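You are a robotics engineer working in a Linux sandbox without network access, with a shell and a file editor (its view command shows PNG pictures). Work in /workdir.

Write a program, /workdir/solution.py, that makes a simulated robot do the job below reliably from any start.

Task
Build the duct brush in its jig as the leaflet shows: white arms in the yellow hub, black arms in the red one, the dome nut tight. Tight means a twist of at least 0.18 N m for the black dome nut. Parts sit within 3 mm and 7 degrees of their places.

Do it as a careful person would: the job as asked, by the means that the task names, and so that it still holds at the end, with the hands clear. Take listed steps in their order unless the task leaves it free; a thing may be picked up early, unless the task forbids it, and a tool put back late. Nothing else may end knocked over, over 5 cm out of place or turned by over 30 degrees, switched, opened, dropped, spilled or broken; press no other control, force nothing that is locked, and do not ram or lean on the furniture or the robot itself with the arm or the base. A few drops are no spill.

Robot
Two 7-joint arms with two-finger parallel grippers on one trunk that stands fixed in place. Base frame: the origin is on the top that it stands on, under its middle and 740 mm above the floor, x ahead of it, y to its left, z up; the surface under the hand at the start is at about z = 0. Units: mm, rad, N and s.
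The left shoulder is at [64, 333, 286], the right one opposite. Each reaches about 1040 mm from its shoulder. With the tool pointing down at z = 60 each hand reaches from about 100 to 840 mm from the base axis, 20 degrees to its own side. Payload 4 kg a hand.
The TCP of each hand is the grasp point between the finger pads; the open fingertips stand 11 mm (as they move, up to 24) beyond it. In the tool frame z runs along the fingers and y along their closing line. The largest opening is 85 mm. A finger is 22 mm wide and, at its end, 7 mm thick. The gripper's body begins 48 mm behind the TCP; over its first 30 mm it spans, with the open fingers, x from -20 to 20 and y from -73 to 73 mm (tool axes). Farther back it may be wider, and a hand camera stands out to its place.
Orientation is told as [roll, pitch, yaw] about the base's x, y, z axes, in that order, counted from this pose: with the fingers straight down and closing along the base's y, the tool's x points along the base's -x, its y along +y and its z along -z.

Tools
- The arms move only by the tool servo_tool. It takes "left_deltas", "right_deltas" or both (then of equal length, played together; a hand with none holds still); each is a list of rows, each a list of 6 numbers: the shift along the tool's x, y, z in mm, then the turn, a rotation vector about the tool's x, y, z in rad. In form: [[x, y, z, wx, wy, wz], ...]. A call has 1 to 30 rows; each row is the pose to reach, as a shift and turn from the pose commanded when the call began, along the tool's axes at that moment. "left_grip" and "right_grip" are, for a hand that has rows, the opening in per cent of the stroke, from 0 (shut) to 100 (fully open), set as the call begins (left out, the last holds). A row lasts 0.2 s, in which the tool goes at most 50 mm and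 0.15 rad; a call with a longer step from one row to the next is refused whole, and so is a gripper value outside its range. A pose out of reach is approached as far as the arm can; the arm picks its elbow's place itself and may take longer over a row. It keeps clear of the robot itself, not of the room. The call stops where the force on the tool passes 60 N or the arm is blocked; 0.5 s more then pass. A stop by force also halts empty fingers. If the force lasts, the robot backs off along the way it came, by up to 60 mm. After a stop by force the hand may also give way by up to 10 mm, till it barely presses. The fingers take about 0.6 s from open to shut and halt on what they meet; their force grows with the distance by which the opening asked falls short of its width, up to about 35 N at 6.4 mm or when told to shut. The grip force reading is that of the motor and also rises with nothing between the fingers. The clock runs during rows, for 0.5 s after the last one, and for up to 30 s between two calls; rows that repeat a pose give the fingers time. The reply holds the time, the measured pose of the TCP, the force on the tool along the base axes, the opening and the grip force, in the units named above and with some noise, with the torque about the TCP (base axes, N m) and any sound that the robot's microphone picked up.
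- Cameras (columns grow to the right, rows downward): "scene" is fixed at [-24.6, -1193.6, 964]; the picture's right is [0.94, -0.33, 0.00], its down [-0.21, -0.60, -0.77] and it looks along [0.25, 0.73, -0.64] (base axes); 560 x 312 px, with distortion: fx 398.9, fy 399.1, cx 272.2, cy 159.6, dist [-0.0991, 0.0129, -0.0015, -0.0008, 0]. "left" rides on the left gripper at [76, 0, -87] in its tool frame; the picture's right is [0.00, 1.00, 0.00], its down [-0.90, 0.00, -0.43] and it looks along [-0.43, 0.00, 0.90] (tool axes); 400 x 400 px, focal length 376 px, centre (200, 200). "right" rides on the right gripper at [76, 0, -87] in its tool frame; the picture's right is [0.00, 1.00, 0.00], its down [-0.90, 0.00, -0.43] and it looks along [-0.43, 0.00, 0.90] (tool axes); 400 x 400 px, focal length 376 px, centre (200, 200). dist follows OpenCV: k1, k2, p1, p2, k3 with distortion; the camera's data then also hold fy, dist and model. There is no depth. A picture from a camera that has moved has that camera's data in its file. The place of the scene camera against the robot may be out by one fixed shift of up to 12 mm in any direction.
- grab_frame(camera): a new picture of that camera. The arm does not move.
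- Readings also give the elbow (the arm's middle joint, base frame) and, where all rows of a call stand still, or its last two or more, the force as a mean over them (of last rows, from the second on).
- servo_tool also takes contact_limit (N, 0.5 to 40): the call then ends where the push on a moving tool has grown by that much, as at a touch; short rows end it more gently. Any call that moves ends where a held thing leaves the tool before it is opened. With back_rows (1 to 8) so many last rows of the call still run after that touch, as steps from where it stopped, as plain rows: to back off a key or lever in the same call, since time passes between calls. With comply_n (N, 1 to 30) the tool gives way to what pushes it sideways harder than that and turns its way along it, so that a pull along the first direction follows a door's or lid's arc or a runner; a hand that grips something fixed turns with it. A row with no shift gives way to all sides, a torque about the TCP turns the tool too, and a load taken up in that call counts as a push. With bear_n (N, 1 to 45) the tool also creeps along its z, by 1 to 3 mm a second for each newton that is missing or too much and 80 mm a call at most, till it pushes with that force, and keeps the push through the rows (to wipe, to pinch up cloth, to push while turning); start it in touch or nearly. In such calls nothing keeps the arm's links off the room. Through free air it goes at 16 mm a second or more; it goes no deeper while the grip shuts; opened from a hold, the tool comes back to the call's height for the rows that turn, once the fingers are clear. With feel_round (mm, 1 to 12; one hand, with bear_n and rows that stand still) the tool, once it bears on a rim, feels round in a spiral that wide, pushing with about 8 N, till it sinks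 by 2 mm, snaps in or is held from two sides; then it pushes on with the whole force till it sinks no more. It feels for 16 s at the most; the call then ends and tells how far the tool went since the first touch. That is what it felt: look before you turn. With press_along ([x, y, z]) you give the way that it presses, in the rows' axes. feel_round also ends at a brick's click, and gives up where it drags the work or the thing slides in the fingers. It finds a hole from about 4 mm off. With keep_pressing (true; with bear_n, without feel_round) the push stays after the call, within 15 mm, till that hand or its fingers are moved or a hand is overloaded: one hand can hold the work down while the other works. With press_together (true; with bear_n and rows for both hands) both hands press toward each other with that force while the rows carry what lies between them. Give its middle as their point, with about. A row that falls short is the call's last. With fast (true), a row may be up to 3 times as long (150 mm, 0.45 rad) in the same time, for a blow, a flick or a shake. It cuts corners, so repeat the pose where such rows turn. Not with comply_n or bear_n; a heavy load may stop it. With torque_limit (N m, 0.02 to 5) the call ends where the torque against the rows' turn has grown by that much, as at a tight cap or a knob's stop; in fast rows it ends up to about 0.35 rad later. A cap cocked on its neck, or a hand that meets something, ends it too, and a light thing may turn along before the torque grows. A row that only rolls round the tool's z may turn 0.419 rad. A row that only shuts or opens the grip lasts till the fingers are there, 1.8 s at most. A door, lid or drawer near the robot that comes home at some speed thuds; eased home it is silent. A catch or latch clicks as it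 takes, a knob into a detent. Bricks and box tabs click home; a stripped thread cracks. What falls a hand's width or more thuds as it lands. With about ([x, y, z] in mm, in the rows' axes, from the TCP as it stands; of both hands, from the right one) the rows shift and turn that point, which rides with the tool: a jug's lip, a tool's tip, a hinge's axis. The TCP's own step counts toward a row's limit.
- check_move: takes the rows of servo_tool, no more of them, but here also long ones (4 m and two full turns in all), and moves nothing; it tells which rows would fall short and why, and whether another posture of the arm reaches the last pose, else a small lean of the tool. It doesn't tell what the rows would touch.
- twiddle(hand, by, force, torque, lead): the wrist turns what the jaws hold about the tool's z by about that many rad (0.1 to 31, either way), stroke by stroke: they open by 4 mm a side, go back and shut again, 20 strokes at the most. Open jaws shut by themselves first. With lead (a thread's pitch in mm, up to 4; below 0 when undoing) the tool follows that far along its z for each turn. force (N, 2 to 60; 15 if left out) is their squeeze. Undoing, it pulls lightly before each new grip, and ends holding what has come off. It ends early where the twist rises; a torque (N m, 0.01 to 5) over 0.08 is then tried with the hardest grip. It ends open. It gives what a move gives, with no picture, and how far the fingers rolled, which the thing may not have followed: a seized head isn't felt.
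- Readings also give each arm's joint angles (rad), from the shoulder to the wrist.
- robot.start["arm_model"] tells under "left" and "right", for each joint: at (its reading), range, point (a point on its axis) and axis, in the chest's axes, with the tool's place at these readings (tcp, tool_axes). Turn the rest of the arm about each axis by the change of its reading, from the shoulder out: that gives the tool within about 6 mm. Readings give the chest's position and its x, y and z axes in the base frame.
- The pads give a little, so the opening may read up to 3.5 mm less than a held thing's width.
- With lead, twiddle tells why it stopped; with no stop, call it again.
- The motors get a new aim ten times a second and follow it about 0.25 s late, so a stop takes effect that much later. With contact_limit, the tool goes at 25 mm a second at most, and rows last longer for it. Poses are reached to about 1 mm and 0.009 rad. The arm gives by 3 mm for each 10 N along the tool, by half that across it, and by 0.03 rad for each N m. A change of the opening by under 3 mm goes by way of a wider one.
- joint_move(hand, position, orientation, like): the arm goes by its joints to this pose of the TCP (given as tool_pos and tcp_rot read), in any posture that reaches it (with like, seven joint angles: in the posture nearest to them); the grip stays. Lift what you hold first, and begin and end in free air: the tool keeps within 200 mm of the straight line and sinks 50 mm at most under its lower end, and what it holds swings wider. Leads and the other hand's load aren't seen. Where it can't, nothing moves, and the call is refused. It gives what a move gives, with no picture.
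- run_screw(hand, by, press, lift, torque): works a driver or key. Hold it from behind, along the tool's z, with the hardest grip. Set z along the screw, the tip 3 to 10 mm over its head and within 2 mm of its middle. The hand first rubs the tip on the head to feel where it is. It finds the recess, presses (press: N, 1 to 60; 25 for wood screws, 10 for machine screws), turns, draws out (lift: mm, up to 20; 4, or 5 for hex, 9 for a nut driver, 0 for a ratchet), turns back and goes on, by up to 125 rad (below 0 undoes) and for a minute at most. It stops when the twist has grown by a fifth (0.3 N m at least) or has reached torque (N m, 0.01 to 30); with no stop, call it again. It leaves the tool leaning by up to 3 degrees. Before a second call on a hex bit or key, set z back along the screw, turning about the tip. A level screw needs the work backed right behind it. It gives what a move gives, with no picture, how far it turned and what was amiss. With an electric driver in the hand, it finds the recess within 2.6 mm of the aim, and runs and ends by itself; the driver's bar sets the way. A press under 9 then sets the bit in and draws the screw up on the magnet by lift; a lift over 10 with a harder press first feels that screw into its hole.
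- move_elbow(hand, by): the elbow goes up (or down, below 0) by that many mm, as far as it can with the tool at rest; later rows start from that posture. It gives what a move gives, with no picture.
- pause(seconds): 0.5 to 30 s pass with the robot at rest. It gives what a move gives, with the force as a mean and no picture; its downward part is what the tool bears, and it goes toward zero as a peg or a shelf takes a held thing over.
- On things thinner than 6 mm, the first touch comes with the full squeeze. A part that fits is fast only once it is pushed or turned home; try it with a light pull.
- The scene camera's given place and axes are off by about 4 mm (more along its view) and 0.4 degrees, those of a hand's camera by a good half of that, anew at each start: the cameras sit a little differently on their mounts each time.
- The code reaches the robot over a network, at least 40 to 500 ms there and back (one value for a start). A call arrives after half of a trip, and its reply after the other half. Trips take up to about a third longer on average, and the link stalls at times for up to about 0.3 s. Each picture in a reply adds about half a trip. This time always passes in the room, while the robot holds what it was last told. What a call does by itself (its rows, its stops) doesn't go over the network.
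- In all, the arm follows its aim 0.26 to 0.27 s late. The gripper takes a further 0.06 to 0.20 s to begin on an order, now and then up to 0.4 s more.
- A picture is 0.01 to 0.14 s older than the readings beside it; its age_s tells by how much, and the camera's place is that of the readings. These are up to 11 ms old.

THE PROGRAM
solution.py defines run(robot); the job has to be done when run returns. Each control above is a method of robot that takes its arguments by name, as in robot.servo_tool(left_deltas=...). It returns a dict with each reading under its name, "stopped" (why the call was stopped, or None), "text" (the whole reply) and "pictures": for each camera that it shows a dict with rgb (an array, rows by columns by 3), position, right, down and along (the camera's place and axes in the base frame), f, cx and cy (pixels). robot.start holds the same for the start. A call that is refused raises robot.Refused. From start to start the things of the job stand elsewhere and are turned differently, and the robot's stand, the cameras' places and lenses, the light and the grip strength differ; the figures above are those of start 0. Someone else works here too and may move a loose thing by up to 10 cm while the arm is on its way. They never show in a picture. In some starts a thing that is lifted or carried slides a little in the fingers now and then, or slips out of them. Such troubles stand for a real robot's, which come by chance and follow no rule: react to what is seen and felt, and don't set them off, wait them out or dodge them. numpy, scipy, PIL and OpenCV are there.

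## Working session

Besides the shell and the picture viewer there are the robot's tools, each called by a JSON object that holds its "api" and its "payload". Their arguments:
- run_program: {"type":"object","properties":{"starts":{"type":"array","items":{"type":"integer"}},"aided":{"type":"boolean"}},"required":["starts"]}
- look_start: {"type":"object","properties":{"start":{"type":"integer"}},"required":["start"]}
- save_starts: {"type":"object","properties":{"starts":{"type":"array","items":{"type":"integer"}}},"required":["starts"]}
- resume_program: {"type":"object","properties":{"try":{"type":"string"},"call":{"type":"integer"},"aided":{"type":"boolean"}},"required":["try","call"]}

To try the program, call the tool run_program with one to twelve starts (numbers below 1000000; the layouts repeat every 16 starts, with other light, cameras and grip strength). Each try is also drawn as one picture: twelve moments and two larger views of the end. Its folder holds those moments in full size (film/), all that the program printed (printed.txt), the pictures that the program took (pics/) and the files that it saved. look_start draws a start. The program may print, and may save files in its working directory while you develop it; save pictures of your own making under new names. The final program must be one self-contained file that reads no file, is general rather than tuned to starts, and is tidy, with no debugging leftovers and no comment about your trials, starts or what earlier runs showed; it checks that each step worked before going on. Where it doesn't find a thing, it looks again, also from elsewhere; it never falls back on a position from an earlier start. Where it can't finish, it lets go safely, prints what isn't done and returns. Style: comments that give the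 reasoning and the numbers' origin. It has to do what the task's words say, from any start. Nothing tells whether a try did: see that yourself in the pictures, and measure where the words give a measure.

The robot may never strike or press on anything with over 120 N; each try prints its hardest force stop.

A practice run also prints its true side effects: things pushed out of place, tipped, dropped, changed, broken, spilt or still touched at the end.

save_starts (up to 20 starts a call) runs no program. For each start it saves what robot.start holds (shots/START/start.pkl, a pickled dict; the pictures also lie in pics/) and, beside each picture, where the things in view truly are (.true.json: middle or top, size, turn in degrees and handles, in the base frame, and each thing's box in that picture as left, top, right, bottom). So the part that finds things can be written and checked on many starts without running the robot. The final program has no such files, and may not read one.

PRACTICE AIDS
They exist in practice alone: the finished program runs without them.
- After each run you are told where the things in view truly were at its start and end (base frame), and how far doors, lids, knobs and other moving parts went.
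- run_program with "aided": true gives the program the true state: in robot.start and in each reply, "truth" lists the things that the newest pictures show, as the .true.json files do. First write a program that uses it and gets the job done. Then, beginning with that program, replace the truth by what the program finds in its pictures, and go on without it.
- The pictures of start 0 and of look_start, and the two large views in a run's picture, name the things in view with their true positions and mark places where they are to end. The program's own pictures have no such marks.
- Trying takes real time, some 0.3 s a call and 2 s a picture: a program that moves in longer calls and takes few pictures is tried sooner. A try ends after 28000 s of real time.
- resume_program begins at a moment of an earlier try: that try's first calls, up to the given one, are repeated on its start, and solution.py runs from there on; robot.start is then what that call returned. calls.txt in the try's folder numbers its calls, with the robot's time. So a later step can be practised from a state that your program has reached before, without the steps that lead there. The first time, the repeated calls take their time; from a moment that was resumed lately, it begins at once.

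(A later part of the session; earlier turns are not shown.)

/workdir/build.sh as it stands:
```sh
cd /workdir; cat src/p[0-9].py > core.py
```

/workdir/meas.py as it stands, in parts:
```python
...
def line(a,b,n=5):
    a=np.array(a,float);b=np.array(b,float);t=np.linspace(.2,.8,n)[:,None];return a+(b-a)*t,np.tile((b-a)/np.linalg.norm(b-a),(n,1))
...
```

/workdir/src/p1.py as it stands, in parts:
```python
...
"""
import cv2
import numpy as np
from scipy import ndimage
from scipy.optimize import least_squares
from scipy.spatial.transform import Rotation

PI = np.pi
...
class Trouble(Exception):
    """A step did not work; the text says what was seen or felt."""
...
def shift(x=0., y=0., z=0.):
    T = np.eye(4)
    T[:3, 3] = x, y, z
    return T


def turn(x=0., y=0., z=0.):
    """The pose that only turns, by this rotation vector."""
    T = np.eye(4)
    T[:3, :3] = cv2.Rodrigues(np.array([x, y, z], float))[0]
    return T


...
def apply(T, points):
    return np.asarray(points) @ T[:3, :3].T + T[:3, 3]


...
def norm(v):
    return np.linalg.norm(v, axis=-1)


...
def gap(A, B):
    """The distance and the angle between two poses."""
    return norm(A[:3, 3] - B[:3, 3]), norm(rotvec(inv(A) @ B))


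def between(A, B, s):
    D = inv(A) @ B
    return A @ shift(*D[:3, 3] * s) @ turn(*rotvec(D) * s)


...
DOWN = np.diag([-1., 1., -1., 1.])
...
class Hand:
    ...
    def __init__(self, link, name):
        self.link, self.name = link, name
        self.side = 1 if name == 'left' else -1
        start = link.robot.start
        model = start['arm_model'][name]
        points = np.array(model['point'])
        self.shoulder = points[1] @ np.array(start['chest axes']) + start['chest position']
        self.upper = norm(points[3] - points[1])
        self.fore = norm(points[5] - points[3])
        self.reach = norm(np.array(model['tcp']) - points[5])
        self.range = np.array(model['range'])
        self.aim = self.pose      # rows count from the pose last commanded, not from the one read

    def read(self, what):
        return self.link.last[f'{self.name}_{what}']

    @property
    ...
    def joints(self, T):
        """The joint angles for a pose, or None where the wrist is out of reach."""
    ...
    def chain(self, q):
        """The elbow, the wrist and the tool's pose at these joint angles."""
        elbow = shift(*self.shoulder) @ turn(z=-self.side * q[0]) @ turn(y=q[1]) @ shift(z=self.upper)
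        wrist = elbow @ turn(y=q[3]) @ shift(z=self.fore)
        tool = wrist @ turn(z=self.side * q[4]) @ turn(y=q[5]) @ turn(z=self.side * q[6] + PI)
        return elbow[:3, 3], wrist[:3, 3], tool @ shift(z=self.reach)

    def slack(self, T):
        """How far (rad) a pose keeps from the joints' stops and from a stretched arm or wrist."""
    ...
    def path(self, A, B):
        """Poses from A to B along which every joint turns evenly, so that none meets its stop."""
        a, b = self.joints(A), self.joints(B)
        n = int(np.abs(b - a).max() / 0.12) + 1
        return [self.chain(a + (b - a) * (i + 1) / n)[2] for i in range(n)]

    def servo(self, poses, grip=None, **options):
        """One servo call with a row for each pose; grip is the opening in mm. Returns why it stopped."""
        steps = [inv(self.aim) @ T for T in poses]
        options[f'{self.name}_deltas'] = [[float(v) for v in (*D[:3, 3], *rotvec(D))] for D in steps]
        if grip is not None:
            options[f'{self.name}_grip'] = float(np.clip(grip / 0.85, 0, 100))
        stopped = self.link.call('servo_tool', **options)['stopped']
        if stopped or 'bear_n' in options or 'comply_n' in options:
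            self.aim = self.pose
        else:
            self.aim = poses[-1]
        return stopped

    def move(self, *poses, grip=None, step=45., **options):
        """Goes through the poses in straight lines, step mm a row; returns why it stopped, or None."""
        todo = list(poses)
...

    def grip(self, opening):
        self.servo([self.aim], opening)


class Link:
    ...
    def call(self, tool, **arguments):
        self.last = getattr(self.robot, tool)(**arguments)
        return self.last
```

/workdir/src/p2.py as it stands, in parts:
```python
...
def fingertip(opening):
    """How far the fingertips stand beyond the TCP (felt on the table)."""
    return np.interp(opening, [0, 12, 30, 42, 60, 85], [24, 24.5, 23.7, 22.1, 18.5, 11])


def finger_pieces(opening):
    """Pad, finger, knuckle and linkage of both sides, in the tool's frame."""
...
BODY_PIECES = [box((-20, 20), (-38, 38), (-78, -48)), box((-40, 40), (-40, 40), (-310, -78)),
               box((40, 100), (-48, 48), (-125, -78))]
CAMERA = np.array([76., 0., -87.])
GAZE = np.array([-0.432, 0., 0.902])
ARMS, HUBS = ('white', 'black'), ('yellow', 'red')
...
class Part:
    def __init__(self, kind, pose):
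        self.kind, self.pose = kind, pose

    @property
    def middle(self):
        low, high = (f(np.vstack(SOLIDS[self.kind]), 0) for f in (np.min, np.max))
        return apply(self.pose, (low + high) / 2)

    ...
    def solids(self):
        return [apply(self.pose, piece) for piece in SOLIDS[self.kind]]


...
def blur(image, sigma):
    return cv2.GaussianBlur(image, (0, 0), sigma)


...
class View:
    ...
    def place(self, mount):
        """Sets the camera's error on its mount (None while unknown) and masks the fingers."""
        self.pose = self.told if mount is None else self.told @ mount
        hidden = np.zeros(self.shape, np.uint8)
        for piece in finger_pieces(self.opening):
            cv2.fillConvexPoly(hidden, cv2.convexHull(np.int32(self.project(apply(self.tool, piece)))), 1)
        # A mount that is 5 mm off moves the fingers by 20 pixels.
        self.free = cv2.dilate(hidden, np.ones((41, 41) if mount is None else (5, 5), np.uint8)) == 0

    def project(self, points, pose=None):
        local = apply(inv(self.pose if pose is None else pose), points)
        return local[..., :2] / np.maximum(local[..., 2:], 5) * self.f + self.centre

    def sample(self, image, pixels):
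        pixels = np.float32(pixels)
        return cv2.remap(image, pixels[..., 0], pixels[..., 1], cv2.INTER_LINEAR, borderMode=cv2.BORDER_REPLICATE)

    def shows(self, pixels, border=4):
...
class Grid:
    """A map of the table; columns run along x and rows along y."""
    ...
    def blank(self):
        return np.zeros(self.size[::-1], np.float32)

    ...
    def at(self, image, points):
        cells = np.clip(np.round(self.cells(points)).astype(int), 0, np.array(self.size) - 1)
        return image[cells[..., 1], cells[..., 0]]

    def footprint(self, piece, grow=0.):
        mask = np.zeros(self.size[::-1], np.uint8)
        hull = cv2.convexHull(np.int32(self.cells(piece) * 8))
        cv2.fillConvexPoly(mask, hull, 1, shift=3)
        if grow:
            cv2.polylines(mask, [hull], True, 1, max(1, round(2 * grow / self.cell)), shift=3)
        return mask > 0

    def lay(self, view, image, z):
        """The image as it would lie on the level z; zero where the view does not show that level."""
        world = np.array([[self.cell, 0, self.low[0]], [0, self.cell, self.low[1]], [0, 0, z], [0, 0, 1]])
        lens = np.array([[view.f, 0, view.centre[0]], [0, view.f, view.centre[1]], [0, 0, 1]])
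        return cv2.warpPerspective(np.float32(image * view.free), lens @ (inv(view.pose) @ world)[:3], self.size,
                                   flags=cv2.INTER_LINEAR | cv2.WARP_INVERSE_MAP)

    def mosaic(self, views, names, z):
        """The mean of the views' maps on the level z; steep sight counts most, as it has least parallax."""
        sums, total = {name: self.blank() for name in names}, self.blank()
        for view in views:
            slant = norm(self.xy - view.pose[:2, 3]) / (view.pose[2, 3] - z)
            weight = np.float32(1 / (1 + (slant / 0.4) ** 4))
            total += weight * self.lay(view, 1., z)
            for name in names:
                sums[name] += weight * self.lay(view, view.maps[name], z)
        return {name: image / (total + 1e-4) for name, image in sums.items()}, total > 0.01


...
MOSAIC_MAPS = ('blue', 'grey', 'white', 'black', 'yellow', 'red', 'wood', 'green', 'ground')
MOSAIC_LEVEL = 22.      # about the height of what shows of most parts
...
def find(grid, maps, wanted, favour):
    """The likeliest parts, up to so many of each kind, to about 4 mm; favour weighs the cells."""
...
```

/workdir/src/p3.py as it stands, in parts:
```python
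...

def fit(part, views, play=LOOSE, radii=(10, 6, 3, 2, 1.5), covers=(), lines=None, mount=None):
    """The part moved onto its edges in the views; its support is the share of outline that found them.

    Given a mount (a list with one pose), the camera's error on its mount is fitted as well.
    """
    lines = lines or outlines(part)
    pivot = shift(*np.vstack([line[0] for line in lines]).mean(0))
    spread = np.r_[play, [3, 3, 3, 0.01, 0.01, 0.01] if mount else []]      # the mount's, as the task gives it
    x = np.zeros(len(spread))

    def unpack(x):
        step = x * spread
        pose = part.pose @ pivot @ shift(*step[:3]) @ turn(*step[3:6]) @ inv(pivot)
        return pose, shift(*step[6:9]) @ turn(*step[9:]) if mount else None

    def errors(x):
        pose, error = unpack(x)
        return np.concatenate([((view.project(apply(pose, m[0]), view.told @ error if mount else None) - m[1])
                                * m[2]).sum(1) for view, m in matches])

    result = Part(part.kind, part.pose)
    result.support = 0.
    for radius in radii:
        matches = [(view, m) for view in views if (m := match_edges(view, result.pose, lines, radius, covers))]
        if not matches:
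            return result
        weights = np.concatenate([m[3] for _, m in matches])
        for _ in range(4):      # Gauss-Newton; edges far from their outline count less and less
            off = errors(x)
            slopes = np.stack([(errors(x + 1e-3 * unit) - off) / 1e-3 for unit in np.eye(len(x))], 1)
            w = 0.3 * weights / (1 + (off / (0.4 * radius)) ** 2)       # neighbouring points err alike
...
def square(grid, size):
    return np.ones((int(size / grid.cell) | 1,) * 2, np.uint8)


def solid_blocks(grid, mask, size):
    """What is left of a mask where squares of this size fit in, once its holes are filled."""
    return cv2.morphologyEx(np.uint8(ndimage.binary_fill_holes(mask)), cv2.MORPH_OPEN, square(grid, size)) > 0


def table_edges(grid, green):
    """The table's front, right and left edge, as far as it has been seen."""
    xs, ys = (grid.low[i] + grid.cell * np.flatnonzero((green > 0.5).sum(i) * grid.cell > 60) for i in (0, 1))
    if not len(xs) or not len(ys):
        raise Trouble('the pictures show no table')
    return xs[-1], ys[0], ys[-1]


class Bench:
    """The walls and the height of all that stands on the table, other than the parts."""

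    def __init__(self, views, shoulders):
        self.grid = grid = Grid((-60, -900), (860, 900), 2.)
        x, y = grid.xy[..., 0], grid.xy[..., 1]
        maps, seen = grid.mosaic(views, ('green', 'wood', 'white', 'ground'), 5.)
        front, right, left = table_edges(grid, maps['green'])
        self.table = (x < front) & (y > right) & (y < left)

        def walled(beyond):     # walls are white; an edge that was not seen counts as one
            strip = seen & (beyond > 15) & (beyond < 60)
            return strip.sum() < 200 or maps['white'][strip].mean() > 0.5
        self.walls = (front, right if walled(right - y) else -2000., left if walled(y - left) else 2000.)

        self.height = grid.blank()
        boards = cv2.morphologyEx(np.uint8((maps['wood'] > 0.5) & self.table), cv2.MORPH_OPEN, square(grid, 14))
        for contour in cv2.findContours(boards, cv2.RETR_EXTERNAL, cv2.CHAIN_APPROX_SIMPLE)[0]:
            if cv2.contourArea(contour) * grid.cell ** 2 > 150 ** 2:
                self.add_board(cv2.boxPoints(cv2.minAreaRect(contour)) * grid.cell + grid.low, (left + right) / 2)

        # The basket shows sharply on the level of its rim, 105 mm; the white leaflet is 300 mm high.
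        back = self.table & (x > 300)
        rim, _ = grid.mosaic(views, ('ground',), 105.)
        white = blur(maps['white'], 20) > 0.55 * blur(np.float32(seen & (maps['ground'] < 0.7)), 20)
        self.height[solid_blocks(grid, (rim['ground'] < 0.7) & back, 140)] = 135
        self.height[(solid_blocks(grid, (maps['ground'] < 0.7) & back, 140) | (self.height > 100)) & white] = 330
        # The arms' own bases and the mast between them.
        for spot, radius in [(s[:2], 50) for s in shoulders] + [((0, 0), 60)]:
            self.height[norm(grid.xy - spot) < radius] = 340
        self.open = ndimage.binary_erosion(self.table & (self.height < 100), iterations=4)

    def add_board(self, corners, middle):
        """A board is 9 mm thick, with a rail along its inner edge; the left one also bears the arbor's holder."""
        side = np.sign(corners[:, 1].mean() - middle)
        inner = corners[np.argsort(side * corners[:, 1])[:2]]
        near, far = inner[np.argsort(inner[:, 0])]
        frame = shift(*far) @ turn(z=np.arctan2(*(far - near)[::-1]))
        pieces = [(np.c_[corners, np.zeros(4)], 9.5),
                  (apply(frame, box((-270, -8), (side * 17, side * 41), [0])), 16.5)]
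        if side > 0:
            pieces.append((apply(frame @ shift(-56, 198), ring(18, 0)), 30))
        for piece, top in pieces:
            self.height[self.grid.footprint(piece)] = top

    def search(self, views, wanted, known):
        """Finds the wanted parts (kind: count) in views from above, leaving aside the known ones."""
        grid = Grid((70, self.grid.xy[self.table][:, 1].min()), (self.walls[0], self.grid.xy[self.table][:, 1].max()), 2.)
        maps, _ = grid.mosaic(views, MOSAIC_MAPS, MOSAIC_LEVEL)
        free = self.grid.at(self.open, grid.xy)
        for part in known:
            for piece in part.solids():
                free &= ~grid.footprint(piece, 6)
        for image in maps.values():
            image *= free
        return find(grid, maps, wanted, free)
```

```bash
cd /workdir; cp -r src v/src_bak1; python - <<'E'
import re
def sub(f,a,b,n=1):
    s=open(f).read();assert s.count(a)>=1,(f,a);open(f,'w').write(s.replace(a,b) if n==0 else s.replace(a,b,n))
f='src/p1.py'
sub(f,'''import cv2
import numpy as np
from scipy import ndimage
from scipy.optimize import least_squares
''','''from functools import cache
from itertools import product

import cv2
import numpy as np
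from scipy import ndimage
from scipy.spatial import cKDTree
''')
sub(f,'''        self.aim = self.pose      # rows count from the pose last commanded, not from the one read
''','''        self.aim = self.pose      # rows count from the pose last commanded, not from the one read
        self.parked = False
        self.cast = self.mount = None                 # its camera's colour cast and error on its mount
        self.part = self.grasp = self.hold = None     # what it holds, how, and that part's pose in the tool's frame
''')
sub(f,'''        if stopped or 'bear_n' in options or 'comply_n' in options:
            self.aim = self.pose
        else:
            self.aim = poses[-1]
        return stopped
''','''        if stopped or 'bear_n' in options or 'comply_n' in options:
            self.aim = self.pose
            return stopped
        # Poses are reached to about 1 mm and 0.009 rad; a miss beyond that means that the aim was misjudged.
        far, angle = gap(self.pose, poses[-1])
        self.aim = between(self.pose, poses[-1], 0.7 / max(1, far, angle / 0.009))
        return 'the arm fell short' if far > 12 or angle > 0.1 else None
''')
sub(f,'''    def grip(self, opening):
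        self.servo([self.aim], opening)
''','''    def go(self, *poses, **options):
        """A move through free air."""
        if stopped := self.move(*poses, **options):
            raise Trouble(f'the {self.name} hand was stopped: {stopped}')

    def grip(self, opening):
        self.servo([self.aim], opening)

    def swing(self, T):
        """Goes to a pose by the joints, which also sets the elbow straight up again."""
        self.link.call('joint_move', hand=self.name, position=T[:3, 3].tolist(), like=self.joints(T).tolist(),
                       orientation=Rotation.from_matrix((T @ DOWN)[:3, :3]).as_euler('xyz').tolist())
        self.aim = T if gap(self.pose, T)[0] < 3 else self.pose

    def shot(self):
        return self.link.call('grab_frame', camera=self.name)['pictures'][self.name], self.pose, self.width
''')
sub(f,'''        self.last = getattr(self.robot, tool)(**arguments)
        return self.last''','''        try:
            reply = getattr(self.robot, tool)(**arguments)
        except self.robot.Refused as refusal:
            raise Trouble(f'{tool} was refused: {refusal}') from None
        self.last = {**self.last, **reply}
        return self.last''')
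f='src/p2.py'
sub(f,'''        self.kind, self.pose = kind, pose
''','''        self.kind, self.pose = kind, pose
        self.support = 0.       # the share of its outline that was found in the pictures
        self.tried = []         # the (hand, grasp) pairs already used on it
''')
sub(f,'''        hidden = np.zeros(self.shape, np.uint8)
        for piece in finger_pieces(self.opening):
            cv2.fillConvexPoly(hidden, cv2.convexHull(np.int32(self.project(apply(self.tool, piece)))), 1)
        # A mount that is 5 mm off moves the fingers by 20 pixels.
        self.free = cv2.dilate(hidden, np.ones((41, 41) if mount is None else (5, 5), np.uint8)) == 0
''','''        # A mount that is 5 mm off moves the fingers by 20 pixels.
        self.free = self.beside([apply(self.tool, piece) for piece in finger_pieces(self.opening)],
                                20 if mount is None else 2)

    def beside(self, pieces, margin):
        """The pixels that keep this many pixels from the pieces."""
        hidden = np.zeros(self.shape, np.uint8)
        for piece in pieces:
            cv2.fillConvexPoly(hidden, cv2.convexHull(np.int32(self.project(piece))), 1)
        return cv2.dilate(hidden, np.ones((2 * margin + 1,) * 2, np.uint8)) == 0
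''')
sub(f,'''    def mosaic(self, views, names, z):''','''    def mosaic(self, views, names, z, covers=()):''')
sub(f,'''            weight = np.float32(1 / (1 + (slant / 0.4) ** 4))
            total += weight * self.lay(view, 1., z)
            for name in names:
                sums[name] += weight * self.lay(view, view.maps[name], z)
''','''            weight, shown = np.float32(1 / (1 + (slant / 0.4) ** 4)), view.free & view.beside(covers, 3)
            total += weight * self.lay(view, shown, z)
            for name in names:
                sums[name] += weight * self.lay(view, view.maps[name] * shown, z)
''')
sub(f,'np.float32(image * view.free), lens','np.float32(image), lens')
f='src/p3.py'
sub(f,'covers=(), lines=None, mount=None):','covers=(), lines=None, pivot=None, mount=None):')
sub(f,'''    Given a mount (a list''','''    The play counts from the pivot, a pose in the part's frame (else from the middle of the outlines).
    Given a mount (a list''')
sub(f,'''    pivot = shift(*np.vstack([line[0] for line in lines]).mean(0))
''','''    pivot = shift(*np.vstack([line[0] for line in lines]).mean(0)) if pivot is None else pivot
''')
sub(f,'''    result.support = 0.
''','')
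s=open(f).read()
i=s.index('class Bench:')
s=s[:i]+'''class Bench:
    """The walls and the height of all that stands on the table, other than the parts."""

    def __init__(self, shoulders):
        """Until it has been seen, the table is taken to be full, and a wall to stand right by the left arm."""
        self.grid, self.shoulders = Grid((-60, -900), (860, 900), 2.), shoulders
        self.walls = [680., -2000., 430.]       # front, right, left
        self.height = np.float32(np.interp(self.grid.xy[..., 0], [560, 700], [170, 330]))
        self.table = self.open = None

    def learn(self, views):
        grid = self.grid
        x, y = grid.xy[..., 0], grid.xy[..., 1]
        maps, seen = grid.mosaic(views, ('green', 'wood', 'white', 'ground'), 5.)
        front, right, left = table_edges(grid, maps['green'])
        self.table = (x < front) & (y > right) & (y < left)

        def walled(beyond):     # walls are white; an edge that was not seen counts as one
            strip = seen & (beyond > 15) & (beyond < 60)
            return strip.sum() < 200 or maps['white'][strip].mean() > 0.5
        self.walls = [front, right if walled(right - y) else -2000., left if walled(y - left) else 2000.]

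        self.height = grid.blank()
        boards = cv2.morphologyEx(np.uint8((maps['wood'] > 0.5) & self.table), cv2.MORPH_OPEN, square(grid, 14))
        for contour in cv2.findContours(boards, cv2.RETR_EXTERNAL, cv2.CHAIN_APPROX_SIMPLE)[0]:
            if cv2.contourArea(contour) * grid.cell ** 2 > 150 ** 2:
                self.add_board(cv2.boxPoints(cv2.minAreaRect(contour)) * grid.cell + grid.low, (left + right) / 2)

        # The basket shows sharply on the level of its rim, 105 mm; the cloth in it may stand higher.
        back = self.table & (x > 300)
        tall = solid_blocks(grid, (grid.mosaic(views, ('ground',), 105.)[0]['ground'] < 0.7) & back, 140)
        self.height[tall] = 108
        self.height[ndimage.binary_erosion(tall, iterations=15)] = 135
        # The white leaflet leans back by 40 degrees, up to 300 mm; its foot lies 16 mm before its white face.
        white = blur(maps['white'], 20) > 0.55 * blur(np.float32(seen & (maps['ground'] < 0.7)), 20)
        leaflet = solid_blocks(grid, (tall | (maps['ground'] < 0.7)) & back & white, 100)
        if leaflet.any():
            foot = np.percentile(x[leaflet], 2) - 16
            under = (x > foot) & (y > y[leaflet].min() - 20) & (y < y[leaflet].max())
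            self.height[under] = np.maximum(self.height, np.minimum(25 + 1.3 * (x - foot), 330))[under]
        # The arms' own bases and the mast between them.
        for spot, radius in [(s[:2], 50) for s in self.shoulders] + [((0, 0), 60)]:
            self.height[norm(grid.xy - spot) < radius] = 340
        self.open = ndimage.binary_erosion(self.table & (self.height < 35), iterations=2)

'''+s[s.index('    def add_board'):s.index('    def search')]+'''    def search(self, views, wanted, loose, built, around=None):
        """Finds the wanted parts (kind: count), all over the table or around a point, leaving aside the known ones."""
        if around is None:
            grid = Grid(self.grid.xy[self.table].min(0), self.grid.xy[self.table].max(0), 2.)
        else:
            grid = Grid(around[:2] - 190, around[:2] + 190, 1.5)
        maps, _ = grid.mosaic(views, MOSAIC_MAPS, MOSAIC_LEVEL, [piece for part in built for piece in part.solids()])
        free = self.grid.at(self.open, grid.xy)
        for part in loose:
            for piece in part.solids():
                free &= ~grid.footprint(piece, 4)
        for image in maps.values():
            image *= free
        return find(grid, maps, wanted, free if around is None else free * (1 - norm(grid.xy - around[:2]) / 600))
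'''
open(f,'w').write(s)
E
cat > src/p4.py <<'E'


# ---------------------------------------------------------------- keeping clear

# Room to keep, sideways and above: for a grasp in a tight place, for an easy one, and on the way.
TIGHT, EASY, WIDE = (2, 1), (8, 1), (15, 12)


def skin(piece):
    """Points all over an eight-cornered piece, 6 mm apart on small ones."""
    points = piece.reshape(2, 2, 2, 3)
    for axis in range(3):
        a, b = np.take(points, [0], axis), np.take(points, [-1], axis)
        steps = np.linspace(0, 1, min(int(norm(b - a).max() / 6) + 2, 8))
        points = np.concatenate([a + (b - a) * s for s in steps], axis)
    inner = np.zeros(points.shape[:3], bool)
    inner[1:-1, 1:-1, 1:-1] = True
    return points[~inner]


@cache
def gripper(*openings):
    """Points on the gripper, in the tool's frame, with the fingers at each of these openings."""
    return np.vstack([skin(piece) for piece in BODY_PIECES + sum((finger_pieces(w) for w in openings), [])])


def bulk(part):
    """Points on and in a part."""
    return np.vstack([piece * s + piece.mean(0) * (1 - s) for piece in part.solids() for s in (1, 0.6, 0.2)])


class Room:
    """What a hand has to keep clear of: the walls, and one height for each spot of the table."""

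    def __init__(self, bench, pieces):
        self.grid, self.walls, self.height = bench.grid, bench.walls, bench.height.copy()
        for piece in pieces:
            under = self.grid.footprint(piece)
            self.height[under] = np.maximum(self.height[under], piece[:, 2].max())
        self.widened = {}

    def tops(self, side):
        """The greatest height within this distance of each spot."""
        if side not in self.widened:
            size = 2 * round(side / self.grid.cell) + 1
            self.widened[side] = cv2.dilate(self.height, cv2.getStructuringElement(cv2.MORPH_ELLIPSE, (size, size)))
        return self.widened[side]

    def inside(self, points, side):
        front, right, left = self.walls
        return points[:, 0].max() < front - side and right + side < points[:, 1].min() and points[:, 1].max() < left - side

    def clear(self, points, margin):
        side, above = margin
        return self.inside(points, side) and (points[:, 2] > self.grid.at(self.tops(side), points) + above).all()

    def admits(self, hand, T, shape, margin):
        """Whether the arm can take this pose with this shape, given in the tool's frame."""
        if hand.slack(T) < 0.05:
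            return False
        # The arm's links are 50 mm in radius and stay above all things but the walls.
        return self.inside(np.array(hand.chain(hand.joints(T))[:2]), 55 + margin[0]) and self.clear(apply(T, shape), margin)

    def passes(self, hand, poses, shape, margin):
        for A, B in zip(poses, poses[1:]):
            far, angle = gap(A, B)
            n = int((far + 100 * angle) / 20) + 1
            if not all(self.admits(hand, between(A, B, (i + 1) / n), shape, margin) for i in range(n)):
                return False
        return True

    def route(self, hand, goal, shape):
        """The lowest way to a pose: straight up, across, and straight down; if need be by way of the table's middle."""
        start = hand.aim
        for inward, level in product((0, 60, 140), np.arange(min(start[2, 3], goal[2, 3]), 700, 25)):
            above = [shift(z=max(0, level - T[2, 3])) @ T for T in (start, goal)]
            ways = [np.array([350, 0]) - T[:2, 3] for T in above]
            inner = [shift(*way * min(1, inward / (norm(way) + 1))) @ T for way, T in zip(ways, above)]
            if not all(self.admits(hand, T, shape, WIDE) for T in inner):
                continue
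            across = hand.path(*inner)
            if self.passes(hand, [inner[0], *across], shape, WIDE) and all(
                    self.passes(hand, ends, shape, (TIGHT[0], WIDE[1])) for ends in zip(above, inner)):
                # The arm follows late; a pose given twice keeps it from cutting that corner.
                return [above[0], inner[0], *across, above[1], above[1], goal]
        raise Trouble(f'the {hand.name} hand has no clear way')

    def viewpoints(self, hand, targets, distances, slants):
        """The poses from which the camera has all these points in free sight, aimed at their middle."""
        poses = []
        for distance, slant, k in product(distances, slants, range(12)):
            T = aiming(np.mean(targets, 0), distance, k * PI / 6, slant)
            sight = np.concatenate([np.linspace(target, apply(T, CAMERA), 30)[4:] for target in targets])
            if hand.slack(T) > 0.15 and self.admits(hand, T, gripper(85), WIDE) and self.clear(sight, TIGHT):
                poses.append(T)
        return poses


UPRIGHT_SLANT = np.arcsin(-GAZE[0])     # the camera's slant when the fingers point straight down


def aiming(target, distance, azimuth, slant):
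    """The tool's pose for a look at a point, towards the azimuth and slanted from the vertical."""
    return shift(*target) @ turn(z=azimuth) @ turn(y=UPRIGHT_SLANT - slant) @ DOWN @ shift(*-CAMERA - distance * GAZE)


# ---------------------------------------------------------------- grasps

class Grasp:
    """A way to hold a part. A plain one is fit to build the part in; any other only gets it out of an awkward place."""

    def __init__(self, tips, width, plain, cost):
        self.pose = tips @ DOWN @ shift(z=-fingertip(width))       # the tool in the part's frame
        self.width, self.plain, self.cost = width, plain, cost


# The width to grip, the height of the fingertips, and how often the grip repeats round the part. Arbor and
# hubs are held on their flats; the fingertips stay 2 to 3 mm above the pockets, the plates and the disc.
GRIPS = dict(jig=(43, 24, 12), arbor=(12, 60, 6), yellow=(24, 18.5, 6), red=(24, 18.5, 6),
             white=(12, 14.5, 2), black=(12, 14.5, 2), disc=(26, 7, 12), nut=(31.4, 4, 12))


@cache
def grasps(kind):
    width, tips, count = GRIPS[kind]
    spins = [turn(z=2 * PI * k / count + (PI / 6 if count == 6 else 0)) for k in range(count)]
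    found = [Grasp(shift(z=tips) @ spin, width, True, 0.) for spin in spins]
    if kind == 'arbor':     # a slanted hand holds it lower down, near its centre of mass
        return found + [Grasp(shift(z=46) @ spin @ turn(y=pitch) @ shift(z=-4), width, True, 2 + abs(pitch))
                        for spin, pitch in product(spins, (-1., -0.55, 0.55, 1.))]
    # A finger is 22 mm wide: slanted, its corner reaches lower than its middle.
    found += [Grasp(shift(z=tips + 11 * np.sin(abs(pitch))) @ spin @ turn(y=pitch), width, False, abs(pitch))
              for spin, pitch in product(spins, (-0.6, -0.3, 0.3, 0.6))]
    if kind in ARMS:        # by the bristles, from any side
        found += [Grasp(shift(60, 0, 18) @ turn(x=k * PI / 12) @ spin @ turn(y=pitch) @ shift(z=-7), 24., False,
                        1 + abs(pitch)) for k, spin, pitch in product(range(-8, 9), spins, (-0.45, 0, 0.45))]
    if kind == 'nut':       # by its skirt, from the side or from below
        found += [Grasp(shift(z=9) @ spin @ turn(y=pitch) @ shift(z=-past), width, False, 1.)
                  for spin, (pitch, past) in product(spins, ((-PI / 2, 7), (PI / 2, 7), (PI, 9)))]
    return found


def side_by_side(first, second):
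    """Whether a second hand can reach in and take this grasp while the first one holds."""
    holder = cKDTree(apply(first.pose, gripper(first.width, first.width + 16)))
    taker = gripper(second.width, second.width + 18)
    return all(holder.query(apply(second.pose @ shift(z=-back), taker))[0].min() > 4 for back in (0, 15, 30))
E
sh build.sh; python -c "import core"
```

```text
(no output)
```

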